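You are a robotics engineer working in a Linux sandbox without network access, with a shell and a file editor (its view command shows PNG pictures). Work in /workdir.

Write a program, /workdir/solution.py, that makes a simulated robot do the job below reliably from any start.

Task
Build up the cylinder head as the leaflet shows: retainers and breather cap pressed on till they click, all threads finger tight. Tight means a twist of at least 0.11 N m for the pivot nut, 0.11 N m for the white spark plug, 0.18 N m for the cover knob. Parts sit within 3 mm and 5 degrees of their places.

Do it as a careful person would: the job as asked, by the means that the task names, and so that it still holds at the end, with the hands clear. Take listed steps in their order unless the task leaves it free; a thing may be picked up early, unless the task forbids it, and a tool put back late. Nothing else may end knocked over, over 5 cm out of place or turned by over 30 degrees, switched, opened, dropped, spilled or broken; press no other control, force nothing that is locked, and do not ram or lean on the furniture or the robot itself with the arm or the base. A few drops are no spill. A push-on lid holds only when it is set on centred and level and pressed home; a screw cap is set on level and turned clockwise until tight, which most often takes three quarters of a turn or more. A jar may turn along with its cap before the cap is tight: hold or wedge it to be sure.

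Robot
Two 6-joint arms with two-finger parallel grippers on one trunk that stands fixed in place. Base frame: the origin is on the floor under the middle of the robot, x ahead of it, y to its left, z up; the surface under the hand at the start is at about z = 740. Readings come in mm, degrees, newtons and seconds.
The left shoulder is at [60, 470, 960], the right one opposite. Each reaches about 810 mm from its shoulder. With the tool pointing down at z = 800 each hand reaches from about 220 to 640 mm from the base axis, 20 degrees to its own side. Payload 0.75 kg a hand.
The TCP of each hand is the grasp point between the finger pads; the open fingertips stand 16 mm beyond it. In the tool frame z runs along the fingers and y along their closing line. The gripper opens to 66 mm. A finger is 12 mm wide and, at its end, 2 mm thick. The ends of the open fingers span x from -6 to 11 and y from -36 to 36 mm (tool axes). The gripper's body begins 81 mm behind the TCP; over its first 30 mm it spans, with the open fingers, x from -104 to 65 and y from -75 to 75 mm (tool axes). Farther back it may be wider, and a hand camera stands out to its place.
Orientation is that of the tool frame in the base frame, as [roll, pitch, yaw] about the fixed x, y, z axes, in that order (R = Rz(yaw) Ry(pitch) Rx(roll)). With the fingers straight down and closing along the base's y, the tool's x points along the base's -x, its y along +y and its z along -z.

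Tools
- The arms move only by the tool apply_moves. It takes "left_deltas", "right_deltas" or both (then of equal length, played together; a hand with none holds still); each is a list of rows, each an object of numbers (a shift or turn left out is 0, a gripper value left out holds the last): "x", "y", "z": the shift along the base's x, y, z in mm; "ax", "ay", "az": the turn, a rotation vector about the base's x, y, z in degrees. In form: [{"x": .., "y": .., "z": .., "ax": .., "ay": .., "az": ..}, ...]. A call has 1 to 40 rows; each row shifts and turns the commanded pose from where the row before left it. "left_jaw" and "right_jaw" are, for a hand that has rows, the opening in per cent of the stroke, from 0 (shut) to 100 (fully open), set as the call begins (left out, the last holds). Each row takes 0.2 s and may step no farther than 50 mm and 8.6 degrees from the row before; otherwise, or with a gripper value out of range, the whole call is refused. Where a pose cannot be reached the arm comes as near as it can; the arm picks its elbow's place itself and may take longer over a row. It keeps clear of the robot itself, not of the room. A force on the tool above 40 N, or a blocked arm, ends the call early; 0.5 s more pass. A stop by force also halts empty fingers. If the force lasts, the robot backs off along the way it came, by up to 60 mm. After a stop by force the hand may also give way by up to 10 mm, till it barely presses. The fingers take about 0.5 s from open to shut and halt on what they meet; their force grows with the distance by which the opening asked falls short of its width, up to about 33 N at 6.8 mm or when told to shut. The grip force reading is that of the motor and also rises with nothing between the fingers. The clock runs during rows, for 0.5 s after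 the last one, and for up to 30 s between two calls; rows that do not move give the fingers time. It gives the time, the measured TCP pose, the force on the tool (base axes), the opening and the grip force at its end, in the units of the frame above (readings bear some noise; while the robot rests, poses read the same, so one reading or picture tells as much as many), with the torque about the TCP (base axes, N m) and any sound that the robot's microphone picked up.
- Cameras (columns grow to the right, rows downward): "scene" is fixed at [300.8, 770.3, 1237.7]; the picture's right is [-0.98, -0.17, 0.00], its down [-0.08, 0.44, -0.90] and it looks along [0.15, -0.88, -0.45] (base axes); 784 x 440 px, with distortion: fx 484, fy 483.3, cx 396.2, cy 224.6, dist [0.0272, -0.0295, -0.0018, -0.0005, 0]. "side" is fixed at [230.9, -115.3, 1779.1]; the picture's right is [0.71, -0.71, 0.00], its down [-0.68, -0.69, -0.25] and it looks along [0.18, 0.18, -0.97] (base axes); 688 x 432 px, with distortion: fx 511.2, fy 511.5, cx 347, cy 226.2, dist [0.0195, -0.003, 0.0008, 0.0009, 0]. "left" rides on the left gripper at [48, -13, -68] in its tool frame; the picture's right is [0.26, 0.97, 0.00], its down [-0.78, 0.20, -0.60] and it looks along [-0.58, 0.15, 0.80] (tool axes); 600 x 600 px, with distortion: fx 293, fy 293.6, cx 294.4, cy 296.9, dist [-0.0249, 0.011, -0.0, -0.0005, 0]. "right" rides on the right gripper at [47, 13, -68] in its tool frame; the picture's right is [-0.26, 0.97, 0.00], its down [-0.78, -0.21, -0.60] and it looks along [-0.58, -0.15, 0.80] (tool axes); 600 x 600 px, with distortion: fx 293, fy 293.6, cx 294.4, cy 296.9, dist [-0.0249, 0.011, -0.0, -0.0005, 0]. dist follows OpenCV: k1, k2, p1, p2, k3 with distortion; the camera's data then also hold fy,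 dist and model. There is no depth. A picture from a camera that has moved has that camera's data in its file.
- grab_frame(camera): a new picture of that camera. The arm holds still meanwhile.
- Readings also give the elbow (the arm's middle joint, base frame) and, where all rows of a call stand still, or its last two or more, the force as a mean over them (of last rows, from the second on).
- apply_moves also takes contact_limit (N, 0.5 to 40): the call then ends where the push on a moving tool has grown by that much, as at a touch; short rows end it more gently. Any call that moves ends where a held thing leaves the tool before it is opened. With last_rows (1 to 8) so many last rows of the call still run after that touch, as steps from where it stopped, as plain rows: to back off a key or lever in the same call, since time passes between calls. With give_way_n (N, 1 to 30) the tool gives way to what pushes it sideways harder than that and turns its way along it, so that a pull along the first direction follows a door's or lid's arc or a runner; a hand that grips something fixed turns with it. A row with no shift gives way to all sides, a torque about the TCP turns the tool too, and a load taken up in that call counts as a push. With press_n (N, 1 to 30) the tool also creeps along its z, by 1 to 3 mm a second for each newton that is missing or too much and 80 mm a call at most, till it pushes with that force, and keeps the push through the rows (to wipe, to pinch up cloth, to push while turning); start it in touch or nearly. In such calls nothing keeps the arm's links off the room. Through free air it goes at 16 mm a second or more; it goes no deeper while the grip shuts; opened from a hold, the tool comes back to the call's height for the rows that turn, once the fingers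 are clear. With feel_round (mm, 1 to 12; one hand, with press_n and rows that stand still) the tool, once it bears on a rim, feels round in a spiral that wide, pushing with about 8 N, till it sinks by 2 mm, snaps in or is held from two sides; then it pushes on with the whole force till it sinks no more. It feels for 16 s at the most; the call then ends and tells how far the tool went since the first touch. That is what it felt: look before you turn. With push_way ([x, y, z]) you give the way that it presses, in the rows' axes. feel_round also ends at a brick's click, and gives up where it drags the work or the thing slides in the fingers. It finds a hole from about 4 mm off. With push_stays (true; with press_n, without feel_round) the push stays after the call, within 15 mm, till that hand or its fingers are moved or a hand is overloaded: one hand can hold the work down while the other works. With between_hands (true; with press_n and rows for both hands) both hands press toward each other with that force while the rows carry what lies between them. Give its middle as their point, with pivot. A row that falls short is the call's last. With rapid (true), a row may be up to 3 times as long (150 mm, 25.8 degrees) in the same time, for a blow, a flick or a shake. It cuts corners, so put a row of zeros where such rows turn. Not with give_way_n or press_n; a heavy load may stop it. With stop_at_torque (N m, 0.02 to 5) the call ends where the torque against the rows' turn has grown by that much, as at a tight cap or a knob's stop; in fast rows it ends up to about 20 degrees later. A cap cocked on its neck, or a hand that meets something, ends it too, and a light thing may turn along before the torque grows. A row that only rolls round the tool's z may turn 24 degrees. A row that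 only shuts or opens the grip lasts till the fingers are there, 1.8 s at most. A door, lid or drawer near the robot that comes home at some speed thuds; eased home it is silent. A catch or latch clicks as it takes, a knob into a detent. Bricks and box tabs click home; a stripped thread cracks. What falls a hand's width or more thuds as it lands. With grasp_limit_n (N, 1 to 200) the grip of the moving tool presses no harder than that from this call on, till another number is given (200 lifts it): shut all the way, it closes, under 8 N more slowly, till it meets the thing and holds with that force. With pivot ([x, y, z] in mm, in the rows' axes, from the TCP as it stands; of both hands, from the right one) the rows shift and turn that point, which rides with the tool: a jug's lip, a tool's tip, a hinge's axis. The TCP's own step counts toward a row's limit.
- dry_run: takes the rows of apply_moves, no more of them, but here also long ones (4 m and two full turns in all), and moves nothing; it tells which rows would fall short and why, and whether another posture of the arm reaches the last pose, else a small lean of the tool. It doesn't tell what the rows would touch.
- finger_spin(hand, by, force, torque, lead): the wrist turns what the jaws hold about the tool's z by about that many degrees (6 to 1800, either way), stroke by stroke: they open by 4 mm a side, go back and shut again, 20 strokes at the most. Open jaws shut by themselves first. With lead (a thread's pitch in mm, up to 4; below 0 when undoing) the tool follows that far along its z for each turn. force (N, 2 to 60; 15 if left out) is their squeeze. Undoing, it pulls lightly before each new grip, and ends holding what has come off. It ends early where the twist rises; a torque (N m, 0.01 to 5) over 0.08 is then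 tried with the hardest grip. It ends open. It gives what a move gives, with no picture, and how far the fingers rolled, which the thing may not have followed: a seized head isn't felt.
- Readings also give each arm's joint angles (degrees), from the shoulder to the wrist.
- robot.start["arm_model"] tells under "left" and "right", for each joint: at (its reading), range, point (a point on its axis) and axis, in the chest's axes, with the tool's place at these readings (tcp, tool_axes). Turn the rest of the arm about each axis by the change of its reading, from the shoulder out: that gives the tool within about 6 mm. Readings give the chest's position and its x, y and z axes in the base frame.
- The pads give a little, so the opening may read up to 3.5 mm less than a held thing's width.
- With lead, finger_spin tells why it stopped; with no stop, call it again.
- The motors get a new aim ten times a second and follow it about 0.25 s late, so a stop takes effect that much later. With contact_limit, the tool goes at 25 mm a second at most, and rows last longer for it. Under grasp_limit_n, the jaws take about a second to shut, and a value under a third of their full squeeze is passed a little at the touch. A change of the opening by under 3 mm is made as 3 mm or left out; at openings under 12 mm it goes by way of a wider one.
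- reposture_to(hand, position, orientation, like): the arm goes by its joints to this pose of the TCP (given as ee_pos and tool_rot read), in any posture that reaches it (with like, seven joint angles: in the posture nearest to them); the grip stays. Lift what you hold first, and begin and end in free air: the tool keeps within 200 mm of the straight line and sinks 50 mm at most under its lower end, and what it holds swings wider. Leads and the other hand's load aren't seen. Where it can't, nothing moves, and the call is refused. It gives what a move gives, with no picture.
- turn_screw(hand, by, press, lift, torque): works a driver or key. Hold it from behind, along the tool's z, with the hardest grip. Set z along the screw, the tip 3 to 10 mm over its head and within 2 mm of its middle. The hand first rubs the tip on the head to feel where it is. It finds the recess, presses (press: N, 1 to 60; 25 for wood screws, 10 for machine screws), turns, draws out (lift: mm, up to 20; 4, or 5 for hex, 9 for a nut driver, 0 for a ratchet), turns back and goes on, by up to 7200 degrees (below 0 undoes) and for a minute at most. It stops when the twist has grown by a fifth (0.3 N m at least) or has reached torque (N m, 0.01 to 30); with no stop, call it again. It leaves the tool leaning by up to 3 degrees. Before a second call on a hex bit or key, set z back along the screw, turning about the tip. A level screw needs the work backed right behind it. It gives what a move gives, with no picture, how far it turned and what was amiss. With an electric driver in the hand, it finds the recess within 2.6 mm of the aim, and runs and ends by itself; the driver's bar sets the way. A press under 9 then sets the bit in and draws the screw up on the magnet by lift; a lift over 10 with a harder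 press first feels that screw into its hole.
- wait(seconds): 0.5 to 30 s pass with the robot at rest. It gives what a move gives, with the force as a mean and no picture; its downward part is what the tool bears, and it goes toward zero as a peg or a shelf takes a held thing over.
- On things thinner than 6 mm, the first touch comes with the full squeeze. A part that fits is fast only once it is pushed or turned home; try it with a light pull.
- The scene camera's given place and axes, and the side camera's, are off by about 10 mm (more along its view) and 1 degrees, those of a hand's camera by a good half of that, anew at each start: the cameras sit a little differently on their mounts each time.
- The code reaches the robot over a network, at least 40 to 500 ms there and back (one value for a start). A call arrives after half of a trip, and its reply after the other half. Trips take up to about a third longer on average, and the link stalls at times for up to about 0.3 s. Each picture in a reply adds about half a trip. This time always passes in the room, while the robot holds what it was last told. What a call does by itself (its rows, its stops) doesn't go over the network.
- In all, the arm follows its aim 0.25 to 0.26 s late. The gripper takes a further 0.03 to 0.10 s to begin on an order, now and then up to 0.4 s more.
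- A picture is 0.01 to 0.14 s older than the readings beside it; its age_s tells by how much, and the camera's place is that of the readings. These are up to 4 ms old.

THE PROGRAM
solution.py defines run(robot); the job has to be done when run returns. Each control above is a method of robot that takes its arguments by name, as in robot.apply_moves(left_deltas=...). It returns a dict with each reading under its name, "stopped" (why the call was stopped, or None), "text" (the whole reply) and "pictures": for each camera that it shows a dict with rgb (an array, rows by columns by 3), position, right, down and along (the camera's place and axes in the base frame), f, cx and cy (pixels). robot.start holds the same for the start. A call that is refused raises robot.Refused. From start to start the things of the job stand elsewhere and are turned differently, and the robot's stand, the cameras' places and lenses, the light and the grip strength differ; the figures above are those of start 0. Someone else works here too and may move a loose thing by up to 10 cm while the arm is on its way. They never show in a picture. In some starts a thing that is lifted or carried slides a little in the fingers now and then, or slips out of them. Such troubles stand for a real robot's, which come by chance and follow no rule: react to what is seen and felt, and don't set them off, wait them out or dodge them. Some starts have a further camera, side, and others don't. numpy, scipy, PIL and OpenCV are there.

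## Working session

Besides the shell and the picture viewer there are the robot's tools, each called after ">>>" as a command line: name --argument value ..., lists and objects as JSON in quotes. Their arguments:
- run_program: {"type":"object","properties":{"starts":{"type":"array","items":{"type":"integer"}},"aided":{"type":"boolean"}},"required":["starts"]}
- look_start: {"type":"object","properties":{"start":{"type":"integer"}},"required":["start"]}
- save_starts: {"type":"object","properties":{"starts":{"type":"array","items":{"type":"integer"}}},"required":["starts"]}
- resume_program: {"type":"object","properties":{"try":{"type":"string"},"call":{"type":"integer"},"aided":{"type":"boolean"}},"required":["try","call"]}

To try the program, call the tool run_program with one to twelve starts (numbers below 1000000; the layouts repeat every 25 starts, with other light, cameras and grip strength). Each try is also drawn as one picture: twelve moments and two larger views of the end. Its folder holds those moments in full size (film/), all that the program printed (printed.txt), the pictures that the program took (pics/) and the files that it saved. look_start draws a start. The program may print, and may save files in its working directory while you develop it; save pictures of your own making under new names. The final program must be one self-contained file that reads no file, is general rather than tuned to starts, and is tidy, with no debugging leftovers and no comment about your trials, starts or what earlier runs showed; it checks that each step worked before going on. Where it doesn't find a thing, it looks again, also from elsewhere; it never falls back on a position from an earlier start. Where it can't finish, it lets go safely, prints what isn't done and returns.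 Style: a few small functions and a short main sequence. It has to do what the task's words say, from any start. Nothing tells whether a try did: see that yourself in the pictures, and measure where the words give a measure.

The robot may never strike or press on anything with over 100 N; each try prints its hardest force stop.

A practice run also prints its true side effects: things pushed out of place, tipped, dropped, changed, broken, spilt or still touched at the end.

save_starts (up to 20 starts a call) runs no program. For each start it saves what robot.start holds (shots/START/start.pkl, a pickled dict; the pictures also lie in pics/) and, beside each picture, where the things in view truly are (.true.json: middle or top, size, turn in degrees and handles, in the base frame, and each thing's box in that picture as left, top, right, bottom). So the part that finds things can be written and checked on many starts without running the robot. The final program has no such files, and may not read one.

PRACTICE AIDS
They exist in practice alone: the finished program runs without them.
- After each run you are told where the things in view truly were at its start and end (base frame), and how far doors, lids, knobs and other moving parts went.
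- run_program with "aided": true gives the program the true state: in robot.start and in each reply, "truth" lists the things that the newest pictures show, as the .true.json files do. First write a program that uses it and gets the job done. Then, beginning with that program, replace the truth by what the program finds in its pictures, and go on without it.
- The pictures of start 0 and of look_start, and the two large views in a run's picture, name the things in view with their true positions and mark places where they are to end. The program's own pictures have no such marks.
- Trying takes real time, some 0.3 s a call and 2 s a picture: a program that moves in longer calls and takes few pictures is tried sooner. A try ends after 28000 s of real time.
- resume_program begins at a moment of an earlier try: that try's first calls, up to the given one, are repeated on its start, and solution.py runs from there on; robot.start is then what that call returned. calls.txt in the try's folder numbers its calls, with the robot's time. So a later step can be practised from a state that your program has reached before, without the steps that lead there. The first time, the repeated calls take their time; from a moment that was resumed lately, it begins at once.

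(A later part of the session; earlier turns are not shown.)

View /workdir/v/a.png

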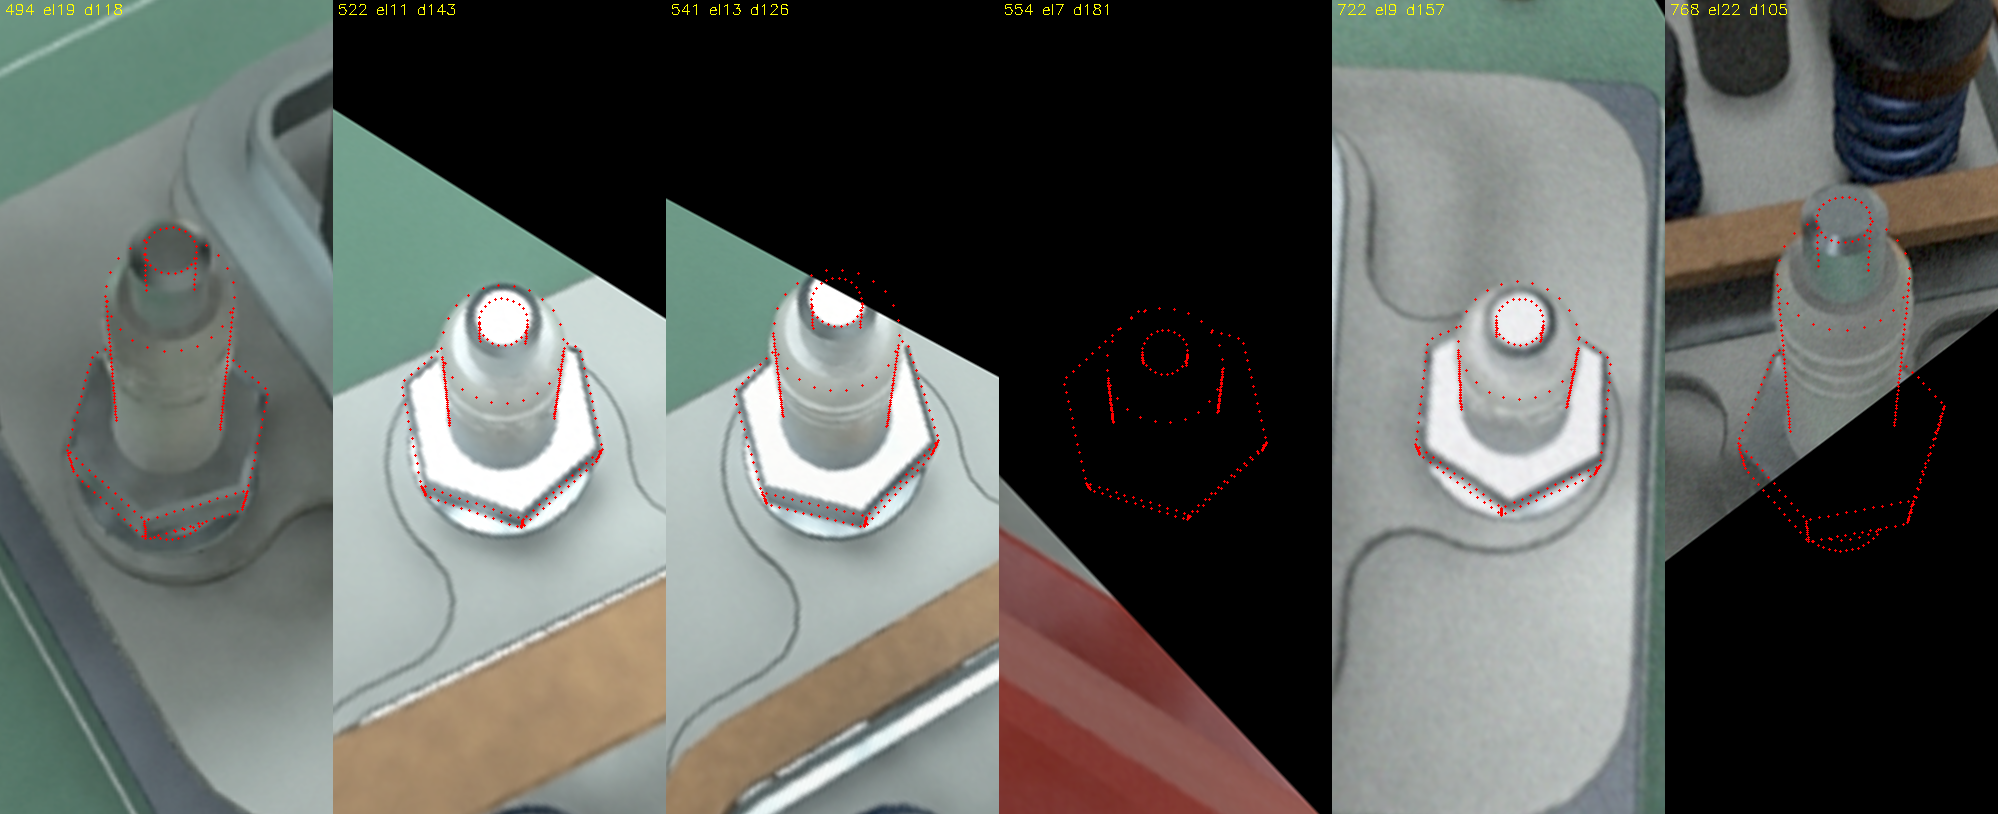

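```bash
cd /workdir && wc -l src/*.py && ls tools dev
```

```text
   262 src/arm.py
   407 src/find.py
   182 src/geom.py
   481 src/job.py
   112 src/kin.py
   147 src/parts.py
   276 src/plan.py
   146 src/sight.py
    94 src/world.py
  2107 total
dev:
__pycache__
base.py
config.py
edge.py
exp1.py
harness.py
phys.py
rec.py

tools:
armfit.py
armfit2.py
board.py
calls.py
cq.py
dq.py
ed.py
f1.py
f2.py
f3.py
f4.py
f5.py
f6.py
f7.py
f8.py
fall.sh
fing.py
fing0.py
fing2.py
fingfit.py
g1.py
g2.py
g3.py
h1.py
headfit.py
headfit2.py
hyst.py
hyst2.py
hyst3.py
hyst4.py
i1.py
ikfit.py
ikfit2.py
jumps.py
lay.py
ld.py
leaf.py
lv.py
maps.py
matfit.py
mont.py
over.py
p1.py
p2.py
p3.py
p4.py
pall.sh
plot.py
prof.py
pull.py
reach.py
rect.py
replay.py
servo.py
sfm.py
side.py
slack.py
st.py
steps.py
stub.py
surv.py
t1.py
tint.py
track.py
trackall.py
tri.py
```

```bash
cd /workdir && cat src/geom.py src/sight.py
```

```text
import copy
import itertools
from collections import Counter, namedtuple
from contextlib import suppress
from dataclasses import dataclass
from functools import cache, cached_property

import cv2
import numpy as np
from numpy.linalg import inv, norm
from scipy.optimize import LinearConstraint, least_squares, milp
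from scipy.spatial import ConvexHull
from scipy.spatial.transform import Rotation

# ---------------------------------------------------------------- geometry

X, Y, Z = np.eye(3)


def unit(v):
    return np.asarray(v, float) / (norm(v, axis=-1, keepdims=True) + 1e-12)


def turn(degrees):
    """Rotation matrix of a rotation vector."""
    return cv2.Rodrigues(np.radians(np.asarray(degrees, float)))[0]


def turn_vector(rotation):
    return np.degrees(cv2.Rodrigues(np.ascontiguousarray(rotation[:3, :3]))[0].ravel())


def angle(a, b):
    return np.degrees(np.arccos(np.clip(unit(a) @ unit(b), -1, 1)))


def bearing(v):
    return np.degrees(np.arctan2(v[1], v[0]))


def pose(place=(0, 0, 0), rotation=np.eye(3)):
    frame = np.eye(4)
    frame[:3, :3], frame[:3, 3] = rotation, place
    return frame


def nudge(x):
    return pose(x[:3], turn(x[3:6]))


def apply(frame, points):
    return np.asarray(points, float) @ frame[:3, :3].T + frame[:3, 3]


def apply_each(frames, points):
    return points @ frames[:, :3, :3].transpose(0, 2, 1) + frames[:, None, :3, 3]


def lifted(frame, height, way=Z):
    return pose(height * way) @ frame


def about(point, degrees):
    """The motion that turns round a point."""
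    return pose(point, turn(degrees)) @ pose(-np.asarray(point, float))


def ring(radius, z, centre=(0, 0), sides=24):
    t = np.arange(sides) * 2 * np.pi / sides
    return np.c_[centre[0] + radius * np.cos(t), centre[1] + radius * np.sin(t), np.full(sides, z)]


def plate(size, radius, z, centre=(0, 0)):
    """Corners of a rectangle with rounded corners."""
    steps = np.linspace(0, 90, 5 if radius else 1)
    t = np.radians(np.concatenate([steps + 90 * k for k in range(4)]))
    corners = np.repeat([(1, 1), (-1, 1), (-1, -1), (1, -1)], len(steps), 0)
    xy = centre + corners * (np.array(size) / 2 - radius) + radius * np.c_[np.cos(t), np.sin(t)]
    return np.c_[xy, np.full(len(t), z)]


def prism(outline, top):
    return np.vstack([outline, outline * (1, 1, 0) + top * Z])


def post(radius, bottom, top, centre=(0, 0), sides=24):
    return prism(ring(radius, bottom, centre, sides), top)


def faces(corners):
    """Bounding planes of the convex hull."""
    return np.unique(ConvexHull(corners).equations.round(5), axis=0)


def depth_outside(solids, points):
    """How far each point is, at the least, from the nearest solid; negative inside."""
    return np.min([(points @ s[:, :3].T + s[:, 3]).max(-1) for s in solids], 0)


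def entry(solid, eye, rays):
    """After how many of its lengths each ray enters the solid."""
    rate = rays @ solid[:, :3].T
    t = -(solid[:, :3] @ eye + solid[:, 3]) / np.where(rate == 0, 1e-9, rate)
    enter, leave = np.where(rate < 0, t, 0).max(1), np.where(rate >= 0, t, np.inf).min(1)
    return np.where(enter < leave, enter, np.inf)


def behind(solid, eye, points):
    """Which points the solid hides from the eye."""
    return entry(solid, eye, points - eye) < 1.0002


def moved(solids, frame):
    back = inv(frame)
    return [solid @ back for solid in solids]


def scatter(triangles, area):
    """About one point for each `area` of the triangles, with the number of its triangle."""
    total = np.cumsum(norm(np.cross(*(triangles[:, 1:] - triangles[:, :1]).transpose(1, 0, 2)), axis=1) / 2)
    for n, i in enumerate(np.searchsorted(total, np.arange(area / 2, total[-1], area))):
        a, b = sorted((n * 0.7549 % 1, n * 0.5698 % 1))
        yield i, (a, b - a, 1 - b) @ triangles[i]


class Shape:
    """Convex solids with rims and printed lines on them, sampled along their edges."""

    SMOOTH, SHARP, PRINTED = range(3)

    def __init__(self, solids, rims=(), prints=(), lines=(), step=2.0):
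        self.bodies, self.solids = solids, [faces(corners) for corners in solids]
        self.corners = np.vstack([*solids, *lines])
        self.step, rows, skin = step, [], []
        for owner, corners in enumerate(solids):
            hull = ConvexHull(corners)
            skin += [np.r_[p, hull.equations[i, :3], owner] for i, p in scatter(corners[hull.simplices], 2 * step ** 2)]
            for i, k in itertools.product(range(len(hull.simplices)), range(3)):
                j = hull.neighbors[i, k]
                n1, n2 = hull.equations[[i, j], :3]
                if i < j and n1 @ n2 < 0.9999:
                    ends = corners[np.delete(hull.simplices[i], k)]
                    rows += self._sample(*ends, n1, n2, n1 @ n2 < 0.8, owner)
        for kind, loops in ((self.SHARP, rims), (self.PRINTED, prints)):
            for loop in loops:
                up = unit(np.cross(loop[1] - loop[0], loop[2] - loop[1]))
                for a, b in zip(loop, np.roll(loop, -1, 0)):
                    rows += self._sample(a + 0.1 * up, b + 0.1 * up, up, up, kind, -1)
        for a, b in lines:
            rows += self._sample(a, b, Z, -Z, self.SHARP, -1)
        self.rows, self.skin = (self._bare(np.array(found)) for found in (rows, skin))

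    def _sample(self, a, b, n1, n2, kind, owner):
        count = max(1, round(norm(b - a) / self.step))
        return [np.r_[a + (b - a) * (k + 0.5) / count, unit(b - a), n1, n2, kind, norm(b - a) / count, owner] for k in range(count)]

    def _bare(self, rows):
        """Leave out what lies within or against another of the solids."""
        for owner, solid in enumerate(self.solids):
            rows = rows[(rows[:, -1] == owner) | (depth_outside([solid], rows[:, :3]) > 0.01)] if len(rows) else rows
        return rows

    def _unhidden(self, rows, eye):
        for owner, solid in enumerate(self.solids):
            rows = rows[(rows[:, -1] == owner) | ~behind(solid, eye, rows[:, :3])]
        return rows

    def edges(self, eye):
        """Points, directions and kinds of the edges that show from the eye."""
        rows = self.rows
        f1, f2 = (((eye - rows[:, :3]) * rows[:, k:k + 3]).sum(1) > 0 for k in (6, 9))
        rows = self._unhidden(rows[(f1 != f2) | (f1 & (rows[:, 12] != self.SMOOTH))], eye)
        return rows[:, :3], rows[:, 3:6], rows[:, 12] == self.PRINTED

    def surface(self, eye):
        """Points of the surface that shows from the eye, the area that each shows, and its solid."""
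        rows = self._unhidden(self.skin[((eye - self.skin[:, :3]) * self.skin[:, 3:6]).sum(1) > 0], eye)
        return rows[:, :3], 2 * self.step ** 2 * (unit(eye - rows[:, :3]) * rows[:, 3:6]).sum(1), rows[:, 6].astype(int)


HOOK = [lambda *a: None]  # dev
note = lambda *a: HOOK[0](*a)  # dev
from geom import *

# ---------------------------------------------------------------- pictures

BINS = 8


class Picture:
    """A camera frame. `blind` holds the solids that block its view, in its own frame, and `fingers` those of its hand."""

    def __init__(self, data):
        self.rgb = np.ascontiguousarray(data["rgb"])
        self.focal = np.array([data["f"], data.get("fy", data["f"])])
        self.centre = np.array([data["cx"], data["cy"]])
        self.dist = np.array(data.get("dist", np.zeros(5)), float)
        u, _, v = np.linalg.svd(np.c_[data["right"], data["down"], data["along"]])
        self.pose = pose(data["position"], u @ v)
        self.blind, self.fingers = [], []

    def pixels(self, points):
        """Pixels of points given in the camera's frame."""
        xy = np.clip(points[..., :2] / np.maximum(points[..., 2:], 1), -1.8, 1.8)
        x, y = xy[..., :1], xy[..., 1:]
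        k1, k2, p1, p2, k3 = self.dist
        r = x * x + y * y
        skew = np.concatenate([2 * p1 * x * y + p2 * (r + 2 * x * x), p1 * (r + 2 * y * y) + 2 * p2 * x * y], -1)
        return (xy * (1 + r * (k1 + r * (k2 + r * k3))) + skew) * self.focal + self.centre

    def shows(self, points):
        uv = self.pixels(points)
        seen = (points[:, 2] > 15) & (uv > 4).all(1) & (uv < np.array(self.rgb.shape[1::-1]) - 5).all(1)
        for solid in self.blind:
            seen[seen] = ~behind(solid, np.zeros(3), points[seen])
        return seen

    def outline(self, shape, frame):
        """The visible edges of a shape that stands at `frame` before the camera."""
        points, ways, printed = shape.edges(inv(frame)[:3, 3])
        seen = self.shows(apply(frame, points))
        points, ways = points[seen], ways[seen]
        uv = self.pixels(apply(frame, points))
        along = unit(self.pixels(apply(frame, points + 0.1 * ways)) - uv)
        return points, uv, along, printed[seen]

    def repainted(self, rgb):
        other = copy.copy(self)
        other.__dict__ = {name: value for name, value in vars(self).items() if name not in ("tone", "chamfer")}
        other.rgb = rgb
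        return other

    @cached_property
    def tone(self):
        return 16 * np.sqrt(cv2.GaussianBlur(self.rgb.astype(np.float32), (0, 0), 0.8) + 4)

    @cached_property
    def chamfer(self):
        """For each direction, the distance from every pixel to the nearest edge that runs that way."""
        smooth = cv2.GaussianBlur(self.tone, (0, 0), 0.7)
        dx, dy = (cv2.Sobel(smooth, cv2.CV_16S, *d) for d in ((1, 0), (0, 1)))
        size = np.hypot(dx, dy)
        low = max(14.0, 3 * float(np.median(size.max(2))))
        edge = cv2.Canny(dx, dy, low, 1.5 * low, L2gradient=True) > 0
        slope = np.take_along_axis(np.arctan2(dx, -dy), size.argmax(2)[..., None], 2)[..., 0] * BINS / np.pi
        off = [np.abs((slope - k + BINS / 2) % BINS - BINS / 2) for k in range(BINS)]
        return np.array([cv2.distanceTransform(np.uint8(~edge | (o > 0.9)), cv2.DIST_L2, 3).clip(0, 999) for o in off], np.float16)

    def misfit(self, uv, along):
        """Distance from each pixel to an edge of the given direction."""
        way = np.rint(np.arctan2(along[:, 1], along[:, 0]) * BINS / np.pi).astype(int) % BINS
        u, v = (np.clip(np.rint(uv[..., k]).astype(int), 0, self.rgb.shape[1 - k] - 1) for k in (0, 1))
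        return np.float32(self.chamfer[way, v, u])

    def crossings(self, uv, along, printed, window):
        """Offsets and strengths of the four clearest edges on a line across each point."""
        s = np.arange(-window - 3, window + 3.1, 0.5)
        line = uv[:, None] + s[:, None] * (along @ [[0, -1], [1, 0]])[:, None]
        tone = sum(sample(self.tone, line + k * along[:, None]) for k in (-1, 0, 1)) / 3
        step = norm(tone[:, 8:-4] - tone[:, 4:-8], axis=2) / 3.4
        white = cv2.GaussianBlur(tone[..., 0] + tone[..., 2], (7, 1), 1.2)
        left, mid, right = white[:, :-12], white[:, 6:-6], white[:, 12:]
        ridge = np.where(mid - np.maximum(left, right) > 4, (2 * mid - left - right) / 8, 0)
        r = np.where(printed[:, None], ridge, step)
        peaks = np.where((r[:, 1:-1] > r[:, :-2]) & (r[:, 1:-1] >= r[:, 2:]) & (r[:, 1:-1] > 2), r[:, 1:-1], 0)
        i = np.argsort(-peaks, 1)[:, :4]
        a, b, c = (np.take_along_axis(r, i + k, 1) for k in range(3))
        shift = np.clip((a - c) / (2 * np.minimum(a - 2 * b + c, -1e-6)), -0.5, 0.5)
        return s[i + 7] + shift / 2, np.minimum(np.take_along_axis(peaks, i, 1) / 12, 1)


def sample(image, uv):
    return cv2.remap(image, np.float32(uv), None, cv2.INTER_LINEAR, borderMode=cv2.BORDER_REPLICATE)


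def linearise(views, place, x):
    """For each view the visible edge points, and how they move in the picture with x."""
    frames = [place(x + 1e-3 * e) for e in np.eye(len(x))]
    for k, ((picture, shape), frame) in enumerate(zip(views, place(x))):
        points, uv, along, printed = picture.outline(shape, frame)
        if len(points):
            rate = np.stack([picture.pixels(apply(f[k], points)) - uv for f in frames], -1) / 1e-3
            yield picture, uv, along, printed, rate


def search(views, place, x, scales, seed=0):
    """Annealed random search for the x that lays the shapes' edges on the pictures' edges."""
    rng, cloud = np.random.default_rng(seed), None
    found = list(linearise(views, place, x))
    for scale in scales:
        if cloud is None:
            cloud = rng.normal(size=(6000, len(x)))
        else:
            cloud = cloud[rng.integers(len(cloud), size=(3, 2000))]
            cloud = cloud[0] + (cloud[1] - cloud[2]) * rng.uniform(0, 0.7, (2000, 1)) ** 2
        cost = (cloud ** 2).sum(1) / 400
        for picture, uv, along, _, rate in found:
            few = slice(None, None, 1 + len(uv) // 250)
            guess = uv[few] + np.einsum("pij,nj->npi", rate[few], cloud - x)
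            cost += np.minimum(picture.misfit(guess, along[few]) / scale, 1).mean(1) / len(found)
        cloud = cloud[np.argsort(cost)[:120]]
    return cloud[0]


def fit(views, place, x, windows):
    """Fit x, which is standard normal beforehand, so that each (picture, shape) agrees at place(x).

    Returns x, its information matrix and the share of the edges that were found.
    """
    information, share = np.eye(len(x)), 0
    for window in windows:
        sigma, rows = max(0.7, 0.3 * window), []
        for picture, uv, along, printed, rate in linearise(views, place, x):
            across = np.einsum("pi,pij->pj", along @ [[0, -1], [1, 0]], rate)
            rows.append((across, *picture.crossings(uv, along, printed, window)))
        if not rows:
            break
        rate, offset, strength = (np.vstack(column) for column in zip(*rows))
        step = np.zeros(len(x))
        for _ in range(8):
            error = offset - (rate @ step)[:, None]
            weight = strength * np.exp(-0.5 * (error / sigma) ** 2)
            weight /= weight.sum(1, keepdims=True) + 0.1
            gain = rate.T / (2 * sigma) ** 2
            information = gain * weight.sum(1) @ rate + np.eye(len(x))
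            step += np.linalg.solve(information, gain @ (weight * error).sum(1) - x - step)
        x, share = x + step, (weight.sum(1) > 0.4).mean()
    return x, information, share
```

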